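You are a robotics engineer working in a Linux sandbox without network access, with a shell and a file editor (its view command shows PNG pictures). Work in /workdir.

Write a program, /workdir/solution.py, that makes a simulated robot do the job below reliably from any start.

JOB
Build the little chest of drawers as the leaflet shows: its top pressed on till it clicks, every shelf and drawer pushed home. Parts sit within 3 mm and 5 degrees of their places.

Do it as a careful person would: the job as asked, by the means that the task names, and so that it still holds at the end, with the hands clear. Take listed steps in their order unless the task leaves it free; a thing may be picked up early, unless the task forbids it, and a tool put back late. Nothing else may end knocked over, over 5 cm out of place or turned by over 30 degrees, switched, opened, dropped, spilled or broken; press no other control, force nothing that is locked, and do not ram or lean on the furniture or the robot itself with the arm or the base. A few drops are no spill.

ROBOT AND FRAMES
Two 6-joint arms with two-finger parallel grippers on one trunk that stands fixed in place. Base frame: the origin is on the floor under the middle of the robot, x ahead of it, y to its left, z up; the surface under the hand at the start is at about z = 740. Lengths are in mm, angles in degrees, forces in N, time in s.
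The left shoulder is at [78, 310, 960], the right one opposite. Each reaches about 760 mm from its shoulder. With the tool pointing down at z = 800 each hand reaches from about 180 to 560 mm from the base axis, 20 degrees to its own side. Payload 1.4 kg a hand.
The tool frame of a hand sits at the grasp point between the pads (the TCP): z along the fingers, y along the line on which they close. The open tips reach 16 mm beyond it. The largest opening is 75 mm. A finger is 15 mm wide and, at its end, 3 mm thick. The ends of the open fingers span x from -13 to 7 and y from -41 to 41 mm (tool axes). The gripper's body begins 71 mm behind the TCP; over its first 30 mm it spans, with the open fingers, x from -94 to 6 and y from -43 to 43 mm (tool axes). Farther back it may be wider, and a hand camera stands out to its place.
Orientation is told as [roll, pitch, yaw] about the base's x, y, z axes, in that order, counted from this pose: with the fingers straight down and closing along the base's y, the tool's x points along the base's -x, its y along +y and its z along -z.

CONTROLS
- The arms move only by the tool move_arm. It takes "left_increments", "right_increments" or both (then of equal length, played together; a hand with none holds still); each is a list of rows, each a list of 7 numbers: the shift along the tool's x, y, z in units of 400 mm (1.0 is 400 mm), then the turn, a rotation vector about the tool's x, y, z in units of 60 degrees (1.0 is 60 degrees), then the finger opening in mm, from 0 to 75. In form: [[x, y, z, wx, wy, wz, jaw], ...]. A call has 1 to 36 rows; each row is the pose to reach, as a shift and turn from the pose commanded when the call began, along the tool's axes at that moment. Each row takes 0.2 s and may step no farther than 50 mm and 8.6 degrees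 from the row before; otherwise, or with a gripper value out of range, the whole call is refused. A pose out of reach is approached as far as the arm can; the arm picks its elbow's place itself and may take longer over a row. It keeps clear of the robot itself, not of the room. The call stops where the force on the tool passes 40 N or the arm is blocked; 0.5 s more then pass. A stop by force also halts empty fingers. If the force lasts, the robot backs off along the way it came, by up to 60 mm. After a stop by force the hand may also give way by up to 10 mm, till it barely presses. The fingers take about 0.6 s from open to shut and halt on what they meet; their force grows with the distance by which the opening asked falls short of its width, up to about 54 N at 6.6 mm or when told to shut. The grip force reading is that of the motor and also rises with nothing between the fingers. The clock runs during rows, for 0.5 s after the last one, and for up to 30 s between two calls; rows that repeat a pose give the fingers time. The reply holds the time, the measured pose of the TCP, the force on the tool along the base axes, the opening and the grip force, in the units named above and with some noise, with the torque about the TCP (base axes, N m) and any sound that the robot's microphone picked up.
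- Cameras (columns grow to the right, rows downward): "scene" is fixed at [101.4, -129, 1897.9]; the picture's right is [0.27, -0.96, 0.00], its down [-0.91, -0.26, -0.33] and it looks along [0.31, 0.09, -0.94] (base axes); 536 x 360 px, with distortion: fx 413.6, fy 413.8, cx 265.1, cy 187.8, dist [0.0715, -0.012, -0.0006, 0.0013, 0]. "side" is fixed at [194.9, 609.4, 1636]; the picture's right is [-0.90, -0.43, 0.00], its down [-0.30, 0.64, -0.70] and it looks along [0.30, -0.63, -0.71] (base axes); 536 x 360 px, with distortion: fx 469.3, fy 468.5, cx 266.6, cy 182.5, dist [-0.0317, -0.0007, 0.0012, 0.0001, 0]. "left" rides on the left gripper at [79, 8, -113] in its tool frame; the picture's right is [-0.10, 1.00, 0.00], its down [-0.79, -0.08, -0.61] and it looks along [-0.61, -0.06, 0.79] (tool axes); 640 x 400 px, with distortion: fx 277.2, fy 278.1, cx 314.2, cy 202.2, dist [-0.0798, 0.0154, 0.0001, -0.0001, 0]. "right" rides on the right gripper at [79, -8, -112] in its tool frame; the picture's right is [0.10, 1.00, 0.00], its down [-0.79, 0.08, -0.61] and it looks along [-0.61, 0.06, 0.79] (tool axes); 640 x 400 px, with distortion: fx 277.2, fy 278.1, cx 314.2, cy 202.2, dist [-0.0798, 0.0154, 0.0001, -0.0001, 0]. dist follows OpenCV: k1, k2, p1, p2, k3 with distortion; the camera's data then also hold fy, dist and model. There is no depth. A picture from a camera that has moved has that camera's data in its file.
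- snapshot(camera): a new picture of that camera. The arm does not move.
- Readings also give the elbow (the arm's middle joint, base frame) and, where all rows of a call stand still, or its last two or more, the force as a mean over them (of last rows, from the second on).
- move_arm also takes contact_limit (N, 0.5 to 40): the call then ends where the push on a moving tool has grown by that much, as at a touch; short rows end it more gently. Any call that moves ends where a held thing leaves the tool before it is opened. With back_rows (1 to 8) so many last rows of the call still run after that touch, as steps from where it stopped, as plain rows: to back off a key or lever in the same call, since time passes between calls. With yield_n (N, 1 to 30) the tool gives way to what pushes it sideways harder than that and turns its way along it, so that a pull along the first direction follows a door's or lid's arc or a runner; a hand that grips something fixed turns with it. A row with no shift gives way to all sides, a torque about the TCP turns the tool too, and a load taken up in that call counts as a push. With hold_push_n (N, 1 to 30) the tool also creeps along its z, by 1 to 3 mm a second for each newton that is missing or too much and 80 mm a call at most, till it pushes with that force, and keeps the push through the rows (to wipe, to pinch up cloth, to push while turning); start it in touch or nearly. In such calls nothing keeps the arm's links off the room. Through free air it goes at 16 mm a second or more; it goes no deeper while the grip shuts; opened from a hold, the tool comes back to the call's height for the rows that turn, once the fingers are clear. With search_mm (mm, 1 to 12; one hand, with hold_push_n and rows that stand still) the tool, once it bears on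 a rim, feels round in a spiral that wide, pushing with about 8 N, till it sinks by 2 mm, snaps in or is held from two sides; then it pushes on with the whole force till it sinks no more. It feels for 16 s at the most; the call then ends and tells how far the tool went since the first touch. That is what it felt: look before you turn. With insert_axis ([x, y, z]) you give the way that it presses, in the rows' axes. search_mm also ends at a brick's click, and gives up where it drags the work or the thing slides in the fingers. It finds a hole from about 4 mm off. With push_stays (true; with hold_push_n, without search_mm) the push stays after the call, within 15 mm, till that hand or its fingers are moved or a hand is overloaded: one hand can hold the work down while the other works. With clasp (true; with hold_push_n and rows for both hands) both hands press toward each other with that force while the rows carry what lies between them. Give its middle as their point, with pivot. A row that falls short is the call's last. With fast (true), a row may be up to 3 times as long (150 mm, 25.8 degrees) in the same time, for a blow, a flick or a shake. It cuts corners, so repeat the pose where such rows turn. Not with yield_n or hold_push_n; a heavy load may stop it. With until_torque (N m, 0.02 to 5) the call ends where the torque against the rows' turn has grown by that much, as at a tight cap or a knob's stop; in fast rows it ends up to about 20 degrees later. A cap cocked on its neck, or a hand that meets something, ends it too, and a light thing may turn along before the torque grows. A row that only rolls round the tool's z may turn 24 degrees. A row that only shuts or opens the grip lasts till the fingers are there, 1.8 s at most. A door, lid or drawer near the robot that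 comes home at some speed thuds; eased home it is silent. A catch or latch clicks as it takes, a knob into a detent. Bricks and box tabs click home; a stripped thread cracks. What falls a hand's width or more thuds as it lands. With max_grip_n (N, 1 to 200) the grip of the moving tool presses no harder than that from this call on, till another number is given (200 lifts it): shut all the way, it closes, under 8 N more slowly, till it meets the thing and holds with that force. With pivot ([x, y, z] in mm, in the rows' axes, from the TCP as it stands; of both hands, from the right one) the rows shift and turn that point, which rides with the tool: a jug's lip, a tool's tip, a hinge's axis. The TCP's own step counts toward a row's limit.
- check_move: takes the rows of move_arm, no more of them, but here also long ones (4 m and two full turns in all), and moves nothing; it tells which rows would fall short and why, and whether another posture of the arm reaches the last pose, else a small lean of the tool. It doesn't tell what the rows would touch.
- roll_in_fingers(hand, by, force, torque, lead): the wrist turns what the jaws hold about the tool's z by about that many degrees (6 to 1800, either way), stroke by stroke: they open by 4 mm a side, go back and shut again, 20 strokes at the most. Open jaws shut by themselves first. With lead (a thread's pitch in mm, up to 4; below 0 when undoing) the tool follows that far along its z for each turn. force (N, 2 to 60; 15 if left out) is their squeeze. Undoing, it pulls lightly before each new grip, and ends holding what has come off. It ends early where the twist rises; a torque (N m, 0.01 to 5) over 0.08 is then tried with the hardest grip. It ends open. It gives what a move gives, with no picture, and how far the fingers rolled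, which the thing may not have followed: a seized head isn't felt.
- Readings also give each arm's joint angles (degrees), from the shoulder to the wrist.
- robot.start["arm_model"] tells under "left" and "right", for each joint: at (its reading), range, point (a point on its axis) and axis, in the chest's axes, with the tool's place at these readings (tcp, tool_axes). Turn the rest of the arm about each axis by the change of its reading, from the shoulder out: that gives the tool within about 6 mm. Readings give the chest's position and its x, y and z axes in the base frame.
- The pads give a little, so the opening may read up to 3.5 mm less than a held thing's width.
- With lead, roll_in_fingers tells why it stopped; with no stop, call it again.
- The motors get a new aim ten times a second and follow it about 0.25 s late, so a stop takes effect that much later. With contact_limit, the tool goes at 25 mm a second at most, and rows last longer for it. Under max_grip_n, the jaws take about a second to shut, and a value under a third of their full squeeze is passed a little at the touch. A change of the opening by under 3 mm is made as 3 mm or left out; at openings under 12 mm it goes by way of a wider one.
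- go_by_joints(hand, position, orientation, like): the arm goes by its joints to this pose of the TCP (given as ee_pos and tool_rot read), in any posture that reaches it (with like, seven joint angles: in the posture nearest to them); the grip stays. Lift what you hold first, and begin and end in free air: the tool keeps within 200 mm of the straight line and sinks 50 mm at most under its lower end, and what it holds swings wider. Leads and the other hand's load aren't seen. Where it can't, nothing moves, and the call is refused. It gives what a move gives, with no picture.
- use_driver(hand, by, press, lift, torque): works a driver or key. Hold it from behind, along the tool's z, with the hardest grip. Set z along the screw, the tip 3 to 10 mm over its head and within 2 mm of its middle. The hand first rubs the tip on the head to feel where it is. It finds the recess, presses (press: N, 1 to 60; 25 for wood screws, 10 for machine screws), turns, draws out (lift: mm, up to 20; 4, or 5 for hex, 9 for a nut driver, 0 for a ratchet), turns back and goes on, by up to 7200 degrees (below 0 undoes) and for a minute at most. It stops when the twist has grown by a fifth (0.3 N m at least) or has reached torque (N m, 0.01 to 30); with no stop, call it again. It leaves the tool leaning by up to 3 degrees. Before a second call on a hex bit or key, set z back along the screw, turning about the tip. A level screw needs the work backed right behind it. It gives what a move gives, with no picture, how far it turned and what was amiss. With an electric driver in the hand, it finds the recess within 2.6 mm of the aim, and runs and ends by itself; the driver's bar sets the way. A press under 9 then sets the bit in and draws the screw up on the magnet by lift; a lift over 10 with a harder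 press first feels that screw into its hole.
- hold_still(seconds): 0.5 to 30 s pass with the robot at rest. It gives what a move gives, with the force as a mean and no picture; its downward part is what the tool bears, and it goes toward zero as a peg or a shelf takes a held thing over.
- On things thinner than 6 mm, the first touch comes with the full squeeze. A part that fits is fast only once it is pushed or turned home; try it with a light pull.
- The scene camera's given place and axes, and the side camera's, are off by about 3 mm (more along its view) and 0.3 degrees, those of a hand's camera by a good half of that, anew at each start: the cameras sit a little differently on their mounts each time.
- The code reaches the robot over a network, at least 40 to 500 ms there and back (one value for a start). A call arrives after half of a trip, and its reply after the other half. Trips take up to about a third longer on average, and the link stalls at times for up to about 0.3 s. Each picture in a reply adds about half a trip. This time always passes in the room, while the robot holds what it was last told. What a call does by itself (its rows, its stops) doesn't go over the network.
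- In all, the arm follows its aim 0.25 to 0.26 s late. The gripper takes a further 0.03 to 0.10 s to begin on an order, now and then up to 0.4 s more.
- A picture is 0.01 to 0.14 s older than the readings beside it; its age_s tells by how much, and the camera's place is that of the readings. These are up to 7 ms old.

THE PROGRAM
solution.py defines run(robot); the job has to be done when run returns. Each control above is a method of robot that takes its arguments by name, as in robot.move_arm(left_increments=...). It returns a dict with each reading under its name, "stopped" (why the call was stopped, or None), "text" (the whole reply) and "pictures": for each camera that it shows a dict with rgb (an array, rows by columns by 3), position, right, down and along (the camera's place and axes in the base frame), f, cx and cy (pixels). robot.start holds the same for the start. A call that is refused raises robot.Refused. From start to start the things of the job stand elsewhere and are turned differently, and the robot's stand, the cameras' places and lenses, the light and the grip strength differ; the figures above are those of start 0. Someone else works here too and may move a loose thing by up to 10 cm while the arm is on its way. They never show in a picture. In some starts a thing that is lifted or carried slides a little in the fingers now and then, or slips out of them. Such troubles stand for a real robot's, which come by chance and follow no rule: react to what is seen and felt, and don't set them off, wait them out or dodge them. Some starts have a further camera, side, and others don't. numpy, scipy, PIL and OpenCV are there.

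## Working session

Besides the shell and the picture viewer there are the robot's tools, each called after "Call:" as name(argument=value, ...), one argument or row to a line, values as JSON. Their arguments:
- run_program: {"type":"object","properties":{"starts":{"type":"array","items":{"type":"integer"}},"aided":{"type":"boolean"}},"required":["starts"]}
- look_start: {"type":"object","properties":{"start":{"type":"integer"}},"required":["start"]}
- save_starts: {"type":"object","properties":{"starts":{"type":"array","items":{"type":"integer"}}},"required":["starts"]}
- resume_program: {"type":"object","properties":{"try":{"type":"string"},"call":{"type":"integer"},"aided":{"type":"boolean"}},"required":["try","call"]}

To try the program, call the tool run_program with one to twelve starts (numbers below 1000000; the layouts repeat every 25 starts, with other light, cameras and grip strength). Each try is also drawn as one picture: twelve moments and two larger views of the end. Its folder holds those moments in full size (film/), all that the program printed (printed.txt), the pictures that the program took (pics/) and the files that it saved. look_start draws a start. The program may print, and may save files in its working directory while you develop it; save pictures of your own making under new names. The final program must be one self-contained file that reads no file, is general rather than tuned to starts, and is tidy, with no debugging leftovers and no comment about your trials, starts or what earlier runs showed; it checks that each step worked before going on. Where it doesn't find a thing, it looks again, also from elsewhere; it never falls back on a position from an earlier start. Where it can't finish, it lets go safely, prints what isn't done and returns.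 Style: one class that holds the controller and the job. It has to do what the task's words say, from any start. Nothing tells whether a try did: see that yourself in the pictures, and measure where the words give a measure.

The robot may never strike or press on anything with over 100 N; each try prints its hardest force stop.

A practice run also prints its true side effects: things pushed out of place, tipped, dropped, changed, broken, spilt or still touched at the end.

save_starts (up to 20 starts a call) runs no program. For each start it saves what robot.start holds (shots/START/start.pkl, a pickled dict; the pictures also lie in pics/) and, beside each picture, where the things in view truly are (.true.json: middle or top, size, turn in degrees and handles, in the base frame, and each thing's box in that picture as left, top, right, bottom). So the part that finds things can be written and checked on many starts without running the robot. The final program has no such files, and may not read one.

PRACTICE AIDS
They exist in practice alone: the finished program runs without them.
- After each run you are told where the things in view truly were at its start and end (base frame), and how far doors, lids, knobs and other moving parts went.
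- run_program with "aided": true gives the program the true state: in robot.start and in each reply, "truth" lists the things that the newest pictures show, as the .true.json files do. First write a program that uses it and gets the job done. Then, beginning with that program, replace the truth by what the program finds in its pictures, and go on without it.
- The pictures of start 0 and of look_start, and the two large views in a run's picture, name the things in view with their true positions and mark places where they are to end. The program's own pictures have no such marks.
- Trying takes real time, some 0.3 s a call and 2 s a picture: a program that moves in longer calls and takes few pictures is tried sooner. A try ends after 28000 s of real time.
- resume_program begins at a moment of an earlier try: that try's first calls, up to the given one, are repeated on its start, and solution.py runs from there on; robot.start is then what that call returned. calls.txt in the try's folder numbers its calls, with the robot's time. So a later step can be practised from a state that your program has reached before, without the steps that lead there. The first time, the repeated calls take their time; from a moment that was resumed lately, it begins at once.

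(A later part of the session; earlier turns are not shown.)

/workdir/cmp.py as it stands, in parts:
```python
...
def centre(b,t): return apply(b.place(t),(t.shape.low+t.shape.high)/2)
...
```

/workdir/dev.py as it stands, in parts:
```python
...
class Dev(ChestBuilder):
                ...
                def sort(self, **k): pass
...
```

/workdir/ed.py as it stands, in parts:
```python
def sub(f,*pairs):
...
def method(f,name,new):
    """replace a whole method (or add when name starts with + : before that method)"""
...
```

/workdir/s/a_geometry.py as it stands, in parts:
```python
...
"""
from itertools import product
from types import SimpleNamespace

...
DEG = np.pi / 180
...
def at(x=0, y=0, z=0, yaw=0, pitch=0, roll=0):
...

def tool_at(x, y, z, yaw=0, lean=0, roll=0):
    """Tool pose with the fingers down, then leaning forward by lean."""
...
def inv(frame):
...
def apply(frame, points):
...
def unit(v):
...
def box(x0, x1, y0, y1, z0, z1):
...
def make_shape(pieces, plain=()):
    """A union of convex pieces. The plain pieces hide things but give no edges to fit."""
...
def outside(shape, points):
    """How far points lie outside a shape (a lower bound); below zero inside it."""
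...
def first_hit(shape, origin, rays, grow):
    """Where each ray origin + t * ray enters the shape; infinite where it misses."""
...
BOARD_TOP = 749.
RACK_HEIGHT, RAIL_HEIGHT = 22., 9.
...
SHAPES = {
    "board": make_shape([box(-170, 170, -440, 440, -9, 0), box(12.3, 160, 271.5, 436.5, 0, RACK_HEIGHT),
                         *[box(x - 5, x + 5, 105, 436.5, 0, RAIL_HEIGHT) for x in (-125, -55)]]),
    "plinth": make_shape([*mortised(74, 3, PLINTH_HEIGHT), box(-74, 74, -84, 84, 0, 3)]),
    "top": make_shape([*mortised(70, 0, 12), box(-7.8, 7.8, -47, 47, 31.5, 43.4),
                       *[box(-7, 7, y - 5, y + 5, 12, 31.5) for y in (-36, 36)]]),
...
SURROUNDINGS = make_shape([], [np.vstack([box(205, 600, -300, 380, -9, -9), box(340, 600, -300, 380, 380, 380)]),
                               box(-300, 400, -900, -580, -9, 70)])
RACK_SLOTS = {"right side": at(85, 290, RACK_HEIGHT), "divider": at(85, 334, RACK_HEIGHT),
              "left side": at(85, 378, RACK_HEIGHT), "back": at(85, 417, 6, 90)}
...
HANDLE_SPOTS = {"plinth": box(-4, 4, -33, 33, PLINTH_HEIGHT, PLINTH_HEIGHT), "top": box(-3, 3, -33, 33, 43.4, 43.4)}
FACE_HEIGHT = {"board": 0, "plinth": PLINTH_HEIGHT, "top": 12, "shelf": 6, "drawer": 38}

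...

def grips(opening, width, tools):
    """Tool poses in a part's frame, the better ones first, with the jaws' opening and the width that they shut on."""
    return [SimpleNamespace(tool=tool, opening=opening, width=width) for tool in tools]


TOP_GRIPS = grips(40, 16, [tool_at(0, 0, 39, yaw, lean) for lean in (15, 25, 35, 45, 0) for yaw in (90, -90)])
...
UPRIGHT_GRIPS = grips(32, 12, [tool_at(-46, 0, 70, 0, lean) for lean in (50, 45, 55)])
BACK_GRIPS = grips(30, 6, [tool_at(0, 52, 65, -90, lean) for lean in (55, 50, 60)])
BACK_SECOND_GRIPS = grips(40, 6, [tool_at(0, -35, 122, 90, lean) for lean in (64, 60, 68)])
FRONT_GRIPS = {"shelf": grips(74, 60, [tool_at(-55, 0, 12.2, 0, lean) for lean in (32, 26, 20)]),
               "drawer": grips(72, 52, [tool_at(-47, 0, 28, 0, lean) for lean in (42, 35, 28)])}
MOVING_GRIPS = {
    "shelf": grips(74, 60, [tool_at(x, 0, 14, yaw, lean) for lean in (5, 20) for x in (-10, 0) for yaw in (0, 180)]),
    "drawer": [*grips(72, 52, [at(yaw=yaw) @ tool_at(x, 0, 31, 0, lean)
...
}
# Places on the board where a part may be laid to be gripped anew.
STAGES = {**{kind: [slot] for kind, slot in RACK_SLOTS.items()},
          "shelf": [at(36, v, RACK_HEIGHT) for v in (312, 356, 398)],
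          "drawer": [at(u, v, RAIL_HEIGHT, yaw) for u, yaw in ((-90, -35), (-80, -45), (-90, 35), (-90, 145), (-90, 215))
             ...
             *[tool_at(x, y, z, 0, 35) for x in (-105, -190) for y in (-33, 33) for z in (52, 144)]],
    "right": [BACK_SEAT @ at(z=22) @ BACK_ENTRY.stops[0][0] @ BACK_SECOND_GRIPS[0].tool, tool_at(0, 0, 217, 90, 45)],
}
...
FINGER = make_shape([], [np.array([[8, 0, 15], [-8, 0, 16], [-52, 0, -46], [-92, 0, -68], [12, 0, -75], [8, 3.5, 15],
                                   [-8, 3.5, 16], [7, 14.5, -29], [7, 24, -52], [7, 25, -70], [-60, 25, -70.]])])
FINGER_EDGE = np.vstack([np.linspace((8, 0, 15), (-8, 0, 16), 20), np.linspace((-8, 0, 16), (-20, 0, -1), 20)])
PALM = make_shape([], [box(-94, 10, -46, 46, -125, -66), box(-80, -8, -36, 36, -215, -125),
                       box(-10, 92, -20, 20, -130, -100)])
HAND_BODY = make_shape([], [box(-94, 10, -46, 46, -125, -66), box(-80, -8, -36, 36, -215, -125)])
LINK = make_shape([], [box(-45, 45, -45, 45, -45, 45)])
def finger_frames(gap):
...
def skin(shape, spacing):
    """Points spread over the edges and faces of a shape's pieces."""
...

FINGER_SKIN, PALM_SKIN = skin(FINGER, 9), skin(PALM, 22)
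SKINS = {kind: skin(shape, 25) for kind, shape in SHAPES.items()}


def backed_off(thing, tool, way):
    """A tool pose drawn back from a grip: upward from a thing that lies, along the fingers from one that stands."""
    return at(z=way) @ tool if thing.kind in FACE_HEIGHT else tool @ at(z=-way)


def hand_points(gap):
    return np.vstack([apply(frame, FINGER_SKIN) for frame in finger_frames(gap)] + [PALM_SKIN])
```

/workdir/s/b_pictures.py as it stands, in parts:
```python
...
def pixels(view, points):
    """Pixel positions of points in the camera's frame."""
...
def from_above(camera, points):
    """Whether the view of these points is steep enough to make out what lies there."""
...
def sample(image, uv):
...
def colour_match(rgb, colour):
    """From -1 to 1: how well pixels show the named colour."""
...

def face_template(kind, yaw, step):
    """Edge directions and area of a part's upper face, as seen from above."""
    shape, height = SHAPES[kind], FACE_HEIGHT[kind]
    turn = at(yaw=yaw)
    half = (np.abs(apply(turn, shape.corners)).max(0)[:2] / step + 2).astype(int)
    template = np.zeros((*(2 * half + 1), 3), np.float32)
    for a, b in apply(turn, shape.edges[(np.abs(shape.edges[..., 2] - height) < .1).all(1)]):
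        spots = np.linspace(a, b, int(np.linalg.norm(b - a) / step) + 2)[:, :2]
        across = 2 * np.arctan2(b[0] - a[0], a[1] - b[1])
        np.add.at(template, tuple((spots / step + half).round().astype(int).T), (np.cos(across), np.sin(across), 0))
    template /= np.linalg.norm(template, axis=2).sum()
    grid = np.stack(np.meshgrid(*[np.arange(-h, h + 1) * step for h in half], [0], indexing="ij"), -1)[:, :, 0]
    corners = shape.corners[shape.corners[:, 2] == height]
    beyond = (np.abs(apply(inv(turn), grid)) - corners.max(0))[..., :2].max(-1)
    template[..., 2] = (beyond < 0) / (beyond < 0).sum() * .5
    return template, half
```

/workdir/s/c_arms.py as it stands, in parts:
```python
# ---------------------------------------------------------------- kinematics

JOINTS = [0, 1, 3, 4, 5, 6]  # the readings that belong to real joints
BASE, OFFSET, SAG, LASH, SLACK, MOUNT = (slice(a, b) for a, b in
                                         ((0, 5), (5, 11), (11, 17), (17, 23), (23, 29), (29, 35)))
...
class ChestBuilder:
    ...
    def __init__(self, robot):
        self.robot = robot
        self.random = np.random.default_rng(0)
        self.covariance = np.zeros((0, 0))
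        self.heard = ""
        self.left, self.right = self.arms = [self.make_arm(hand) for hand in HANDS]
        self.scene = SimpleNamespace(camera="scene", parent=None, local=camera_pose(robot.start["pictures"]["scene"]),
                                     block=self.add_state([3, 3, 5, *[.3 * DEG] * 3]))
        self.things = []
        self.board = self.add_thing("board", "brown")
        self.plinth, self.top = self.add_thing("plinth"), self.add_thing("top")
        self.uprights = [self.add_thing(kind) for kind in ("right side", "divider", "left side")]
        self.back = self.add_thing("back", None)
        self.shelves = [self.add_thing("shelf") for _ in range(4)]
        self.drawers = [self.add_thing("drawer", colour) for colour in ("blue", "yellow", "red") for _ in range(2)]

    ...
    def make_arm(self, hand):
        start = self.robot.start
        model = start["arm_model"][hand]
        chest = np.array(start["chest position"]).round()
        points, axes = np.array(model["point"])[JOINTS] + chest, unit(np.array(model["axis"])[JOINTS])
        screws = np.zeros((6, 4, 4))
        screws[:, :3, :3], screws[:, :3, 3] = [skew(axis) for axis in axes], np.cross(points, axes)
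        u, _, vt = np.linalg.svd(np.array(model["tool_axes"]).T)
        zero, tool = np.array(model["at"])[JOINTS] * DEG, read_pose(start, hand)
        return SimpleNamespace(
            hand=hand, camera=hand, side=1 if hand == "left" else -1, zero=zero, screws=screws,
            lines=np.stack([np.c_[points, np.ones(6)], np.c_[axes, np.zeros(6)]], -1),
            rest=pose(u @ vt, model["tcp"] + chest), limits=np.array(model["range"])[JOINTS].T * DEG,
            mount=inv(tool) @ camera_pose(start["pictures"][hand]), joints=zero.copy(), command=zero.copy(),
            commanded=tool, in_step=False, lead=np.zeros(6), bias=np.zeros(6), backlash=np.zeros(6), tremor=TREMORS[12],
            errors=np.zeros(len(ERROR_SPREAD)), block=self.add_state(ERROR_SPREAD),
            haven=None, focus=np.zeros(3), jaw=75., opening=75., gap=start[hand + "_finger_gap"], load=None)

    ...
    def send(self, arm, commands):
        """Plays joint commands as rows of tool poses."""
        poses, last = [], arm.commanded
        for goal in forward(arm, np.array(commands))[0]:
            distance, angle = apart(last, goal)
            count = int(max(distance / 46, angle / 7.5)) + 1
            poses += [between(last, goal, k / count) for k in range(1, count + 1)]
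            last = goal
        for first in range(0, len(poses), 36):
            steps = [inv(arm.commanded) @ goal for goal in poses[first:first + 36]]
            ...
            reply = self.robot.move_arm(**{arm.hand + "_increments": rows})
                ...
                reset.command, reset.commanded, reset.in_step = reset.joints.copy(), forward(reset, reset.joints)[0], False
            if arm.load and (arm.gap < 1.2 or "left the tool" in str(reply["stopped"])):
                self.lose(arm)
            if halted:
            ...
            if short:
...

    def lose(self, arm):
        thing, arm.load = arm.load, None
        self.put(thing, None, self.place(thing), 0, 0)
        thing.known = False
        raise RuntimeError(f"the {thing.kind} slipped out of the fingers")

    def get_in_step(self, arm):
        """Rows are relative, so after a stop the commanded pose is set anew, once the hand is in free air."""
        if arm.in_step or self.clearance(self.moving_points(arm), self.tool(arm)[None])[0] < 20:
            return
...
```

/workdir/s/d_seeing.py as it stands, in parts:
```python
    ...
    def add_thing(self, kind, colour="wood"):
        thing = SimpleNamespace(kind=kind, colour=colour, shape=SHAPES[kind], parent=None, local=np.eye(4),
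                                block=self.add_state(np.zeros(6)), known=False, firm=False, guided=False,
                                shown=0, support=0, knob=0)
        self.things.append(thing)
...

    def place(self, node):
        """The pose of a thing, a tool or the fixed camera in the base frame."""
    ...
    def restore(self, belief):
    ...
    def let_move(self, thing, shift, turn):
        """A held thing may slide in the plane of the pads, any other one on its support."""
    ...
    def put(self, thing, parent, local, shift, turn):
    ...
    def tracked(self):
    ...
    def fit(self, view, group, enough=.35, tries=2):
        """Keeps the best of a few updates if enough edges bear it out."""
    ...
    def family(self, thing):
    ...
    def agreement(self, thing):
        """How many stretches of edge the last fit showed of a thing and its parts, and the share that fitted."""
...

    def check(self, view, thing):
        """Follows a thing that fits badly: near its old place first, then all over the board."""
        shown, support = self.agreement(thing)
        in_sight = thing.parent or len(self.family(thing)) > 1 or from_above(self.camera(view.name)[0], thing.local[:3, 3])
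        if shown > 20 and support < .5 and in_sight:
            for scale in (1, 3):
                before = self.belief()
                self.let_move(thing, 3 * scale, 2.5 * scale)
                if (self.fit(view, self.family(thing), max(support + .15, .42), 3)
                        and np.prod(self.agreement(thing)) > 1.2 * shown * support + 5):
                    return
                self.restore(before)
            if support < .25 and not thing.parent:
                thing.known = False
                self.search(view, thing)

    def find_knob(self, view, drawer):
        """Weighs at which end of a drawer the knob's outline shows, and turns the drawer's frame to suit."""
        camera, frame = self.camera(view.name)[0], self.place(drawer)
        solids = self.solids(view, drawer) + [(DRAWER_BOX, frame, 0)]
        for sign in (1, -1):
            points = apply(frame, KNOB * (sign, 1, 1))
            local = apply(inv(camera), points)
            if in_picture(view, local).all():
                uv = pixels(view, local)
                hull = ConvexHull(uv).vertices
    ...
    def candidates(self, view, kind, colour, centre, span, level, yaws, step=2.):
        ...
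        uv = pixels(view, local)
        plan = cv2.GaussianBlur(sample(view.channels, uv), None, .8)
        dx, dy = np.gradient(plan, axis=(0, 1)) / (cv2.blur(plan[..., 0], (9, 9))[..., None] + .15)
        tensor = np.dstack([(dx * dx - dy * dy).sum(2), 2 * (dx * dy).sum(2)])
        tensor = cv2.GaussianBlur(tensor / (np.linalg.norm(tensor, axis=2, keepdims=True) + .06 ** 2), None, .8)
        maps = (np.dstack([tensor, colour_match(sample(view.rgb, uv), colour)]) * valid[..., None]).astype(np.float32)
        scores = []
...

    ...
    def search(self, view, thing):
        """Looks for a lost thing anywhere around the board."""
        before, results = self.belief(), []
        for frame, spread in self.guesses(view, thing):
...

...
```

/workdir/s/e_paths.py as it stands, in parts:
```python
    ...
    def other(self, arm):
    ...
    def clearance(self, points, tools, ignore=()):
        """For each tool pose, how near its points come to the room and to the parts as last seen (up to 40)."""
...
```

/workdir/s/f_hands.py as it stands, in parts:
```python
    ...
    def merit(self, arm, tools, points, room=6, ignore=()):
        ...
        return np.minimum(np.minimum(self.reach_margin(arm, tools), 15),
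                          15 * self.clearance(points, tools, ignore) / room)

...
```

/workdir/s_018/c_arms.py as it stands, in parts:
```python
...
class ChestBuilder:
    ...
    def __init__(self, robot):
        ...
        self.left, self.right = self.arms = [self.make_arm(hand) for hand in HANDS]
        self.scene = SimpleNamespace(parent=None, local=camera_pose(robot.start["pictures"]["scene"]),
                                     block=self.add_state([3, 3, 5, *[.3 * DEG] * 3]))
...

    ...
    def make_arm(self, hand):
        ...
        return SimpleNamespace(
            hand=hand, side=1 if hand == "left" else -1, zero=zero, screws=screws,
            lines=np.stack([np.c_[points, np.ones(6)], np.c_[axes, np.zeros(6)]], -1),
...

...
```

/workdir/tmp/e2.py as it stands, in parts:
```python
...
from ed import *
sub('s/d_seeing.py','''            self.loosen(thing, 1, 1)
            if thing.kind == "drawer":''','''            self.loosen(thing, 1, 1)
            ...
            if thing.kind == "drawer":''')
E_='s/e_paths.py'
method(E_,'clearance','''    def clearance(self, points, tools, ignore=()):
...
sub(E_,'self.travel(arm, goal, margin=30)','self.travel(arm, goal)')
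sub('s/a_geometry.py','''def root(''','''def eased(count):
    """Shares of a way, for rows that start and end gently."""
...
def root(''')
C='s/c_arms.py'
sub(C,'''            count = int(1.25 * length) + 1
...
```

View /workdir/tmp/a.png

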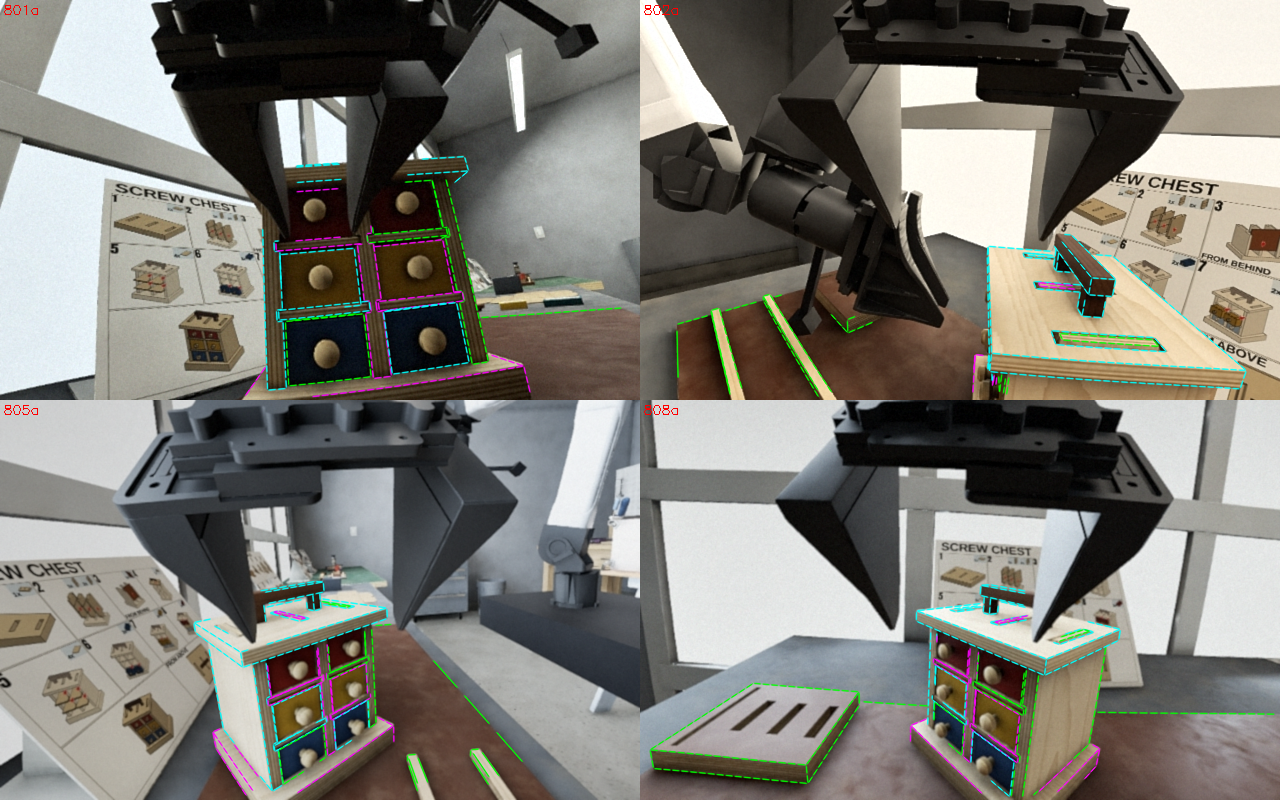

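```bash
cd /workdir && cp -r s s_023
python - <<'E'
from ed import *
sub('s/a_geometry.py','from itertools import product\n','from functools import cache\nfrom itertools import product\n',
'''def grips(opening, width, tools):
    """Tool poses in a part's frame, the better ones first, with the jaws' opening and the width that they shut on."""
    return [SimpleNamespace(tool=tool, opening=opening, width=width) for tool in tools]
''','''def grips(opening, width, tools, worth=1):
    """Tool poses in a part's frame, the better ones first, with the jaws' opening and the width that they shut on."""
    return [SimpleNamespace(tool=tool, opening=opening, width=width, worth=worth) for tool in tools]
''',
'''BACK_GRIPS = grips(30, 6, [tool_at(0, 52, 65, -90, lean) for lean in (55, 50, 60)])
BACK_SECOND_GRIPS = grips(40, 6, [tool_at(0, -35, 122, 90, lean) for lean in (64, 60, 68)])
FRONT_GRIPS = {"shelf": grips(74, 60, [tool_at(-55, 0, 12.2, 0, lean) for lean in (32, 26, 20)]),
               "drawer": grips(72, 52, [tool_at(-47, 0, 28, 0, lean) for lean in (42, 35, 28)])}
MOVING_GRIPS = {
''','''BACK_GRIPS = grips(40, 6, [tool_at(0, -35, 122, 90, lean) for lean in (64, 60, 68)])
# The hand that fits a part, and its grips for that.
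FITTING_GRIPS = {"top": ("right", TOP_GRIPS), "back": ("right", BACK_GRIPS),
                 **dict.fromkeys(UPRIGHTS, ("left", UPRIGHT_GRIPS)),
                 "shelf": ("left", grips(74, 60, [tool_at(-55, 0, 12.2, 0, lean) for lean in (32, 26, 20)])),
                 "drawer": ("left", grips(72, 52, [tool_at(-47, 0, 28, 0, lean) for lean in (42, 35, 28)]))}
MOVING_GRIPS = {
    "top": TOP_GRIPS,
    "back": grips(30, 6, [tool_at(0, 52, 65, -90, lean) for lean in (55, 50, 60)]),
''',
'''# Places on the board where a part may be laid to be gripped anew.
STAGES = {**{kind: [slot] for kind, slot in RACK_SLOTS.items()},
''','''# Where else a part may be pinched: the axis and width, the jaws' opening, how far the tips reach past, and the points.
PINCHES = {
    "top": [("z", 12, 36, 14, [*product((-58, 58), (-40, 0, 40), [6]), *product((-45, 45), (-72, 72), [6])])],
    "back": [("x", 6, 30, 12, [*product([0], (-52, 52), (12, 65, 118)), (0, 0, 12), (0, 0, 118)])],
    **dict.fromkeys(UPRIGHTS, [("x", 64, 75, 6, [(0, 0, -11), (0, 0, 141)]),
                               ("y", 12, 36, 12, [*product((-44, 44), [0], (16, 65, 114)), (0, 0, 0), (0, 0, 126)])]),
    "shelf": [("y", 60, 74, 3.5, [*product((-45, -20, 0, 20, 45), [0], [3])]),
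              ("z", 6, 30, 12, [(-46, 0, 3), (46, 0, 3), (0, -18, 3), (0, 18, 3)])],
    "drawer": [("y", 52, 72, 10, [*product((-40, 0, 40), [0], (12, 26))]),
               ("z", 38, 60, 14, [*product((-35, 0, 35), (-24, 24), [19])]),
               ("x", 4, 30, 8, [*product([55.2], (-6, 6), [30])])],
}
# Places on the board where a part may be laid to be gripped anew.
STAGES = {**{kind: [slot] for kind, slot in RACK_SLOTS.items()},
          "top": [at(-90, v, RAIL_HEIGHT + 6, -90) for v in (271, 228, 185, 160)],
''','''FACE_HEIGHT = {''','''UPRIGHTS = ("right side", "divider", "left side")
FACING = {"top": -70, "shelf": -20}  # the headings at which these symmetric parts are best regarded
FACE_HEIGHT = {''',
'''BACK_ENTRY.stops[0][0] @ BACK_SECOND_GRIPS[0].tool''','''BACK_ENTRY.stops[0][0] @ BACK_GRIPS[0].tool''',
'''PALM = make_shape([], [box(-94, 10, -46, 46, -125, -66), box(-80, -8, -36, 36, -215, -125),
                       box(-10, 92, -20, 20, -130, -100)])
''','''PALM_BOXES = [(-98, 12, -49, 49, -125, -63), (-82, -6, -38, 38, -215, -125), (-10, 96, -23, 23, -133, -97)]  # with margins
PALM = make_shape([], [box(*sides) for sides in PALM_BOXES])
''','''FINGER_SKIN, PALM_SKIN = skin(FINGER, 9), skin(PALM, 22)
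''','''def lattice(sides, spacing):
    return np.array(list(product(*[np.linspace(a, b, int((b - a) / spacing) + 2) for a, b in zip(sides[::2], sides[1::2])])))


FINGER_SKIN, PALM_SKIN = skin(FINGER, 9), np.vstack([lattice(sides, 14) for sides in PALM_BOXES])
PALM_SKIN = PALM_SKIN[outside(PALM, PALM_SKIN) > -.01]
''','''def backed_off(thing, tool, way):
    """A tool pose drawn back from a grip: upward from a thing that lies, along the fingers from one that stands."""
    return at(z=way) @ tool if thing.kind in FACE_HEIGHT else tool @ at(z=-way)


def hand_points(gap):
    return np.vstack([apply(frame, FINGER_SKIN) for frame in finger_frames(gap)] + [PALM_SKIN])
''','''def backed_off(thing, frame, tool, way):
    """A grip, drawn back: upward from a thing that lies level, else along the fingers."""
    level = thing.kind in FACE_HEIGHT and frame[2, 2] > .9 and not hasattr(thing.parent, "hand")
    return at(z=way) @ frame @ tool if level else frame @ tool @ at(z=-way)


def hand_points(gap):
    return np.vstack([apply(frame, FINGER_SKIN) for frame in finger_frames(gap)] + [PALM_SKIN])


def hands_apart(tool, opening, grip):
    """The room between a hand that holds a part and another one that comes for it with a grip."""
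    points = np.vstack([apply(inv(tool) @ grip.tool @ at(z=-way), hand_points(grip.opening)) for way in (0, 30)])
    fingers = [outside(FINGER, apply(inv(frame), points)).min() for frame in finger_frames(opening)]
    return min(outside(PALM, points).min(), *fingers)


@cache
def all_grips(kind):
    """The usual grips for moving a part, and pinches from all sides from which the hand has room."""
    found = list(MOVING_GRIPS.get(kind, []))
    for axis, width, opening, past, points in PINCHES[kind]:
        turned = {"x": at(yaw=90), "y": at(), "z": at(roll=90)}[axis]
        swept = np.vstack([hand_points(opening) - (0, 0, way) for way in (0, 15)])
        tools = [at(*point) @ turned @ tool_at(0, 0, 0, yaw, lean) @ at(z=past - 16)
                 for point in points for yaw in (0, 180) for lean in range(-180, 180, 15)]
        found += grips(opening, width, [tool for tool in tools if outside(SHAPES[kind], apply(tool, swept)).min() > 1.5], .4)
    return found
''')
# UPRIGHTS must be defined before use
sub('s/c_arms.py','''for kind in ("right side", "divider", "left side")]''','for kind in UPRIGHTS]',
'''        self.heard = ""
''','''        self.heard, self.mishaps = "", 0
''','''            if arm.load and (arm.gap < 1.2 or "left the tool" in str(reply["stopped"])):
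                self.lose(arm)''','''            if arm.load and (abs(arm.gap - arm.width) > 2.5 or arm.gap < 1.2 or "left the tool" in str(reply["stopped"])):
                self.lose(arm)''','''opening=75., gap=start[hand + "_finger_gap"], load=None)''','''opening=75., width=0., gap=start[hand + "_finger_gap"], load=None)''',
'hand=hand, camera=hand, side','hand=hand, side','SimpleNamespace(camera="scene", parent=None,','SimpleNamespace(parent=None,')
method('s/c_arms.py','lose','''    def lose(self, arm):
        """A thing has left its grip. It may have fallen, or be caught in the fingers in some other way."""
        thing, arm.width = arm.load, arm.gap
        if arm.gap < 1.2:
            arm.load = None
            self.put(thing, None, self.place(thing), 0, 0)
        thing.known, thing.fallen = False, True
        raise RuntimeError(f"the {thing.kind} slipped")
''')
sub('s/d_seeing.py','firm=False, guided=False,\n','firm=False, guided=False, fallen=False,\n',
'''        """Looks for a lost thing anywhere around the board."""
''','''        """Looks for a lost thing that stands level anywhere around the board."""
        if thing.fallen:
            return False
''')
method('s/d_seeing.py','check','''    def check(self, view, thing):
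        """Follows a thing that fits badly: near its old place or turned in the fingers, then all over the board."""
        shown, support = self.agreement(thing)
        in_sight = thing.parent or len(self.family(thing)) > 1 or from_above(self.camera(view.name)[0], thing.local[:3, 3])
        if shown <= 20 or support >= .5 or not in_sight:
            return
        before, results = self.belief(), []
        guesses = [(thing.local, 1), (thing.local, 3)]
        if thing.parent and support < .4:
            guesses += [(at(pitch=angle) @ thing.local, 1.5) for angle in range(-45, 46, 6)]
        for local, scale in guesses:
            thing.local = local
            self.let_move(thing, 3 * scale, 2.5 * scale)
            if self.fit(view, self.family(thing), max(support + .15, .42), 3):
                results.append((np.prod(self.agreement(thing)), self.belief()))
            self.restore(before)
            if results and (support >= .4 or not thing.parent):
                break
        fitting, belief = max(results, key=lambda result: result[0], default=(0, before))
        if fitting > (1.2 * shown * support + 5) * bool(thing.parent):
            self.restore(belief)
        elif support < .25 and not thing.parent:
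            thing.known = False
            self.search(view, thing)
''')
sub('s/b_pictures.py','''

# ---------------------------------------------------------------- kinematics
''','''

SIGHT_LINES = unit(np.random.default_rng(0).standard_normal((400, 3)))
RESTS = np.array([at(), at(roll=180), at(roll=90), at(roll=-90), at(pitch=90), at(pitch=-90)])


@cache
def aspects(kind):
    """For each line of sight: points on the edges of a part that show, the stretch that each stands for,
    points on its faces, and the area that each stands for. They count from the part's middle."""
    shape, found = SHAPES[kind], []
    runs, middle = shape.edges[:, 1] - shape.edges[:, 0], (shape.low + shape.high) / 2
    cell = np.linalg.norm(shape.high - shape.low) / 30
    grid = np.array(list(product(np.arange(-15, 16) * cell, repeat=2)))
    for line in SIGHT_LINES:
        eye = middle + 400 * line
        lengths = np.linalg.norm(np.cross(runs, line), axis=1)
        ends = np.cumsum(lengths)
        marks = (np.arange(400) + .5) / 400 * ends[-1]
        edge = np.searchsorted(ends, marks)
        points = shape.edges[edge, 1] - runs[edge] * ((ends[edge] - marks) / lengths[edge])[:, None]
        seen = np.flatnonzero(first_hit(shape, eye, points - eye, -.03) > .999)
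        picks = seen[np.linspace(0, len(seen) - 1, 80).astype(int)]
        stretches = runs[edge[picks]] / lengths[edge[picks], None] * ends[-1] * len(seen) / 400 / 80
        rays = grid @ np.linalg.svd(line[None])[2][1:] - 400 * line
        depth = first_hit(shape, eye, rays, 0)
        hits = np.flatnonzero(depth < np.inf)
        face = hits[np.linspace(0, len(hits) - 1, 40).astype(int)]
        found.append((points[picks] - middle, stretches, 400 * line + rays[face] * depth[face, None], len(hits) * cell ** 2 / 40))
    return [np.array(column, np.float32) for column in zip(*found)]


def clue_maps(clues, blur):
    """Edge directions and colour match, blurred by about so many mm, and the depth of what is known."""
    width = max(blur * clues.scale, .7)
    tensor = cv2.GaussianBlur(clues.tensor, None, width) * (1 + width)
    tensor /= np.maximum(np.linalg.norm(tensor, axis=2, keepdims=True), 1)
    return np.dstack([tensor, cv2.GaussianBlur(clues.colour, None, width / 2), clues.depth])


def evidence(kind, middles, clues, maps):
    """How well a part explains what is new in a picture, for a stack of poses of its middle."""
    relative = (inv(clues.camera) @ middles).astype(np.float32)
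    turns, places = relative[:, :3, :3].transpose(0, 2, 1), relative[:, None, :3, 3]
    lines = (-(turns @ relative[:, :3, 3:])[..., 0] @ SIGHT_LINES.T).argmax(1)
    edges, stretches, faces, areas = (column[lines] for column in aspects(kind))
    points, count = np.concatenate([edges, faces], 1) @ turns + places, edges.shape[1]
    uv = pixels(clues.view, points)
    values = sample(maps, uv)
    seen = (uv > 0).all(-1) & (uv < clues.view.size).all(-1) & (points[..., 2] < values[..., 3] + 4)
    stretches, points = stretches @ turns, points[:, :count]
    dx, dy = np.moveaxis(stretches[..., :2] - points[..., :2] * (stretches[..., 2:] / points[..., 2:]), -1, 0)
    length = np.hypot(dx, dy) + 1e-6
    along = ((dy * dy - dx * dx) * values[:, :count, 0] - 2 * dx * dy * values[:, :count, 1]) / length - .3 * length
    return (along * seen[:, :count]).sum(1) + (values[..., 2] * seen)[:, count:].sum(1) * areas / 30


def jostled(frames, shift, turn, random):
    """Each of a stack of poses, shifted and turned at random by about so many mm and degrees."""
    result = frames.copy()
    sizes = random.uniform(.3, 1.5, (len(frames), 1))
    turns = Rotation.from_rotvec(random.standard_normal((len(frames), 3)) * sizes * turn * DEG).as_matrix()
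    result[:, :3, :3] = turns @ frames[:, :3, :3]
    result[:, :3, 3] += random.standard_normal((len(frames), 3)) * sizes * shift
    return result


# ---------------------------------------------------------------- kinematics
''')
method('s/d_seeing.py','+find_board','''    def clues(self, view, thing):
        """What a picture shows, beyond the known things, that might be the lost one."""
        camera, known = self.camera(view.name)[0], self.tracked()
        grid = np.stack(np.meshgrid(*[np.arange(1, size, 3.) for size in view.size]), -1)
        lens = np.array([[view.focal[0], 0, view.centre[0]], [0, view.focal[1], view.centre[1]], [0, 0, 1]])
        flat = cv2.undistortPoints(grid.reshape(-1, 1, 2), lens, view.dist)[:, 0]
        rays = np.c_[flat, np.ones(len(flat))] @ camera[:3, :3].T
        depths = np.array([first_hit(shape, apply(inv(frame), camera[:3, 3]), rays @ frame[:3, :3], margin)
                           for shape, frame, margin in self.solids(view)])
        depth, owner = np.minimum(depths.min(0), 3000), depths.argmin(0)
        on_board = np.abs(camera[2, 3] + rays[:, 2] * depth - BOARD_TOP) < 1
        twins = [number for number, other in enumerate(known) if other.colour == thing.colour]
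        alike = ~on_board if thing.colour == "wood" else np.isin(owner, twins)
        depth, alike = (cv2.resize(values.reshape(grid.shape[:2]).astype(np.float32), view.size.tolist(),
                                   interpolation=cv2.INTER_NEAREST) for values in (depth, alike))
        colour = colour_match(view.rgb, thing.colour) if thing.colour else np.zeros_like(depth)
        tensor = edge_tensor(view.channels)
        for ends in self.stretches(view, known).uv:
            a, b = ends + .2 * (ends - ends[::-1])
            cv2.line(tensor, a.round().astype(int).tolist(), b.round().astype(int).tolist(), (0, 0), 3)
        return SimpleNamespace(view=view, camera=camera, depth=depth, tensor=tensor, colour=np.minimum(colour, 1 - alike),
                               scale=view.focal[0] / np.linalg.norm(camera[:3, 3] - thing.local[:3, 3]))

    def heights(self, centre, span):
        """A map of how high the known things reach, in cells of 3 mm."""
        xs, ys = (np.arange(c - span, c + span, 3.) for c in centre)
        eye = np.r_[centre, 1e5]
        rays = np.stack(np.meshgrid(xs, ys, [BOARD_TOP - 9], indexing="ij"), -1).reshape(-1, 3) - eye
        shares = np.ones(len(rays))
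        for thing in self.tracked():
            frame = self.place(thing)
            shares = np.minimum(shares, first_hit(thing.shape, apply(inv(frame), eye), rays @ frame[:3, :3], 0))
        return (eye[2] + shares * rays[:, 2]).reshape(len(xs), len(ys))

    def likeliest_pose(self, thing, pictures, centre, span):
        """Breeds poses in which a thing may have come to rest near a place. Gives the best and its evidence."""
        middle = (thing.shape.low + thing.shape.high) / 2
        heights, feet = self.heights(centre, span + 150), np.float32(skin(thing.shape, 12) - middle)

        def landed(frames):
            points = feet @ frames[:, :3, :3].transpose(0, 2, 1) + frames[:, None, :3, 3]
            cells = np.clip((points[..., :2] - centre + span + 151.5) / 3, 0, len(heights) - 1).astype(int)
            frames[:, 2, 3] += (heights[cells[..., 0], cells[..., 1]] - points[..., 2]).max(1)
            return frames

        def rated(frames, maps):
            scores = [sum(evidence(thing.kind, part, *pair) for pair in zip(pictures, maps))
                      for part in np.array_split(frames, len(frames) // 2000 + 1)]
            return np.concatenate(scores) - .5 * (frames[:, 2, 3] - BOARD_TOP)

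        size, count = thing.shape.high - thing.shape.low, 1500 + span * span // 2
        odds = (size.prod() / size[[2, 2, 1, 1, 0, 0]]) ** 2
        frames = jostled(RESTS[self.random.choice(6, count, p=odds / odds.sum())], 0, np.array([12, 12, 0]), self.random)
        frames = jostled(frames, 0, np.array([0, 0, 900]), self.random)
        frames[:, :2, 3] = centre + self.random.uniform(-span, span, (count, 2))
        frames = np.concatenate([landed(part) for part in np.array_split(frames, count // 2000 + 1)])
        for blur, keep in ((8, 300), (8, 150), (6, 100), (4, 60), (4, 40), (2.5, 30), (2.5, 20), (1.5, 12), (1, 8), (1, 8), (.5, 1)):
            maps = [clue_maps(clues, blur) for clues in pictures]
            scores = rated(frames, maps)
            order = np.argsort(-scores)[:20 * keep]
            families = np.c_[frames[order, :3, 3] / (2 * blur + 2), frames[order, :3, 0] * 2, frames[order, :3, 2] * 2].round()
            best = frames[order[np.sort(np.unique(families, axis=0, return_index=True)[1])[:keep]]]
            flipped = (best[:, None] @ RESTS[[0, 0, 0, 0, 1, 2, 3]] @ np.array([at(), at(yaw=180)])[:, None, None]).reshape(-1, 4, 4)
            frames = jostled(flipped[self.random.integers(len(flipped), size=3000)], blur, blur, self.random)
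            frames = np.concatenate([best, landed(frames) if blur > 2 else frames])
        return best[0] @ at(*-middle), scores.max()
''')
sub('s/b_pictures.py','''def face_template(''','''def edge_tensor(channels):
    """For each pixel the direction across an edge, as a doubled angle, with a length of up to 1."""
    smooth = cv2.GaussianBlur(channels, None, .8)
    down, right = np.gradient(smooth, axis=(0, 1)) / (cv2.blur(smooth[..., 0], (9, 9))[..., None] + .15)
    tensor = np.dstack([(right * right - down * down).sum(2), 2 * (right * down).sum(2)])
    return np.float32(tensor / (np.linalg.norm(tensor, axis=2, keepdims=True) + .06 ** 2))


def face_template(''','(np.cos(across), np.sin(across), 0))','(-np.cos(across), np.sin(across), 0))')
sub('s/d_seeing.py','''        plan = cv2.GaussianBlur(sample(view.channels, uv), None, .8)
        dx, dy = np.gradient(plan, axis=(0, 1)) / (cv2.blur(plan[..., 0], (9, 9))[..., None] + .15)
        tensor = np.dstack([(dx * dx - dy * dy).sum(2), 2 * (dx * dy).sum(2)])
        tensor = cv2.GaussianBlur(tensor / (np.linalg.norm(tensor, axis=2, keepdims=True) + .06 ** 2), None, .8)
''','''        tensor = cv2.GaussianBlur(edge_tensor(sample(view.channels, uv)), None, .8)
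''')
method('s/e_paths.py','clearance','''    def clearance(self, points, tools, ignore=(), give=0):
        """For each tool pose, how near its points come to the room and to the parts as last seen (up to 40).

        The table and the board count as farther off by give.
        """
        world = points @ tools[:, :3, :3].transpose(0, 2, 1) + tools[:, None, :3, 3]
        nearest = np.minimum(world[..., 2] - (BOARD_TOP - 9) + give, 40)
        skipped = [*ignore, self.left.load, self.right.load]
        solids = [(thing.shape, self.place(thing), give * (thing is self.board)) for thing in self.things
                  if not any(thing is other for other in skipped)]
        for shape, frame, extra in solids + [(SURROUNDINGS, self.board.local, 0)] * self.board.known:
            if np.linalg.norm(tools[:, :3, 3] - frame[:3, 3], axis=1).min(initial=9e9) < np.abs(shape.corners).max() * 1.5 + 300:
                local = apply(inv(frame), world)
                close = ((local > shape.low - 40) & (local < shape.high + 40)).all(-1)
                nearest[close] = np.minimum(nearest[close], outside(shape, local[close]) + extra)
        return nearest.min(1)
''')
E
sed -n '/^    # -* taking and leaving/,/^    # -* fitting/p' s/f_hands.py | wc -l
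```

```text
140Traceback (most recent call last):
  File "<stdin>", line 141, in <module>
  File "/workdir/ed.py", line 4, in sub
    assert t.count(a)==1,(f,t.count(a),a); t=t.replace(a,b)
           ^^^^^^^^^^^^^
AssertionError: ('s/b_pictures.py', 0, '\n\n# ---------------------------------------------------------------- kinematics\n')
```

```bash
cd /workdir && grep -n "kinematics" s/*.py | cut -c1-60; for f in s/[a-g]_*.py; do echo $f $(diff s_023/$(basename $f) $f | grep -c '^[<>]'); done; tail -5 s/b_pictures.py; grep -n "^UPRIGHTS\|^FACING\|^FITTING\|^PINCHES\|^def all_grips" s/a_geometry.py; grep -n "def clues\|def likeliest\|fallen" s/d_seeing.py | cut -c1-80
```

```text
s/c_arms.py:1:# --------------------------------------------
s/a_geometry.py 72
s/b_pictures.py 0
s/c_arms.py 23
s/d_seeing.py 39
s/e_paths.py 0
s/f_hands.py 0
s/g_job.py 0
    beyond = (np.abs(apply(inv(turn), grid)) - corners.max(0))[..., :2].max(-1)
    template[..., 2] = (beyond < 0) / (beyond < 0).sum() * .5
    return template, half


235:UPRIGHTS = ("right side", "divider", "left side")
236:FACING = {"top": -70, "shelf": -20}  # the headings at which these symmetric parts are best regarded
261:FITTING_GRIPS = {"top": ("right", TOP_GRIPS), "back": ("right", BACK_GRIPS),
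276:PINCHES = {
412:def all_grips(kind):
11:                                block=self.add_state(np.zeros(6)), known=Fals
327:        if thing.fallen:
```

```bash
cd /workdir && ls && wc -l s/*.py s_023/*.py
```

```text
build.sh
cmp.py
core.py
dev.py
ed.py
fitall.py
fitarm.py
fiterr.py
fitgeo.py
fitk.py
geo.py
lg.sh
mont.py
off.py
pics
reach.py
runs
s
s_018
s_023
shots
solution.py
src
start0
t1.py
t_edges.py
t_scene.py
t_site.py
tmp
tools_truth.py
view.py
x.py
   423 s/a_geometry.py
   116 s/b_pictures.py
   272 s/c_arms.py
   396 s/d_seeing.py
   119 s/e_paths.py
   290 s/f_hands.py
   214 s/g_job.py
     4 s/h_run.py
   377 s_023/a_geometry.py
   116 s_023/b_pictures.py
   269 s_023/c_arms.py
   385 s_023/d_seeing.py
   119 s_023/e_paths.py
   290 s_023/f_hands.py
   214 s_023/g_job.py
     4 s_023/h_run.py
  3608 total
```

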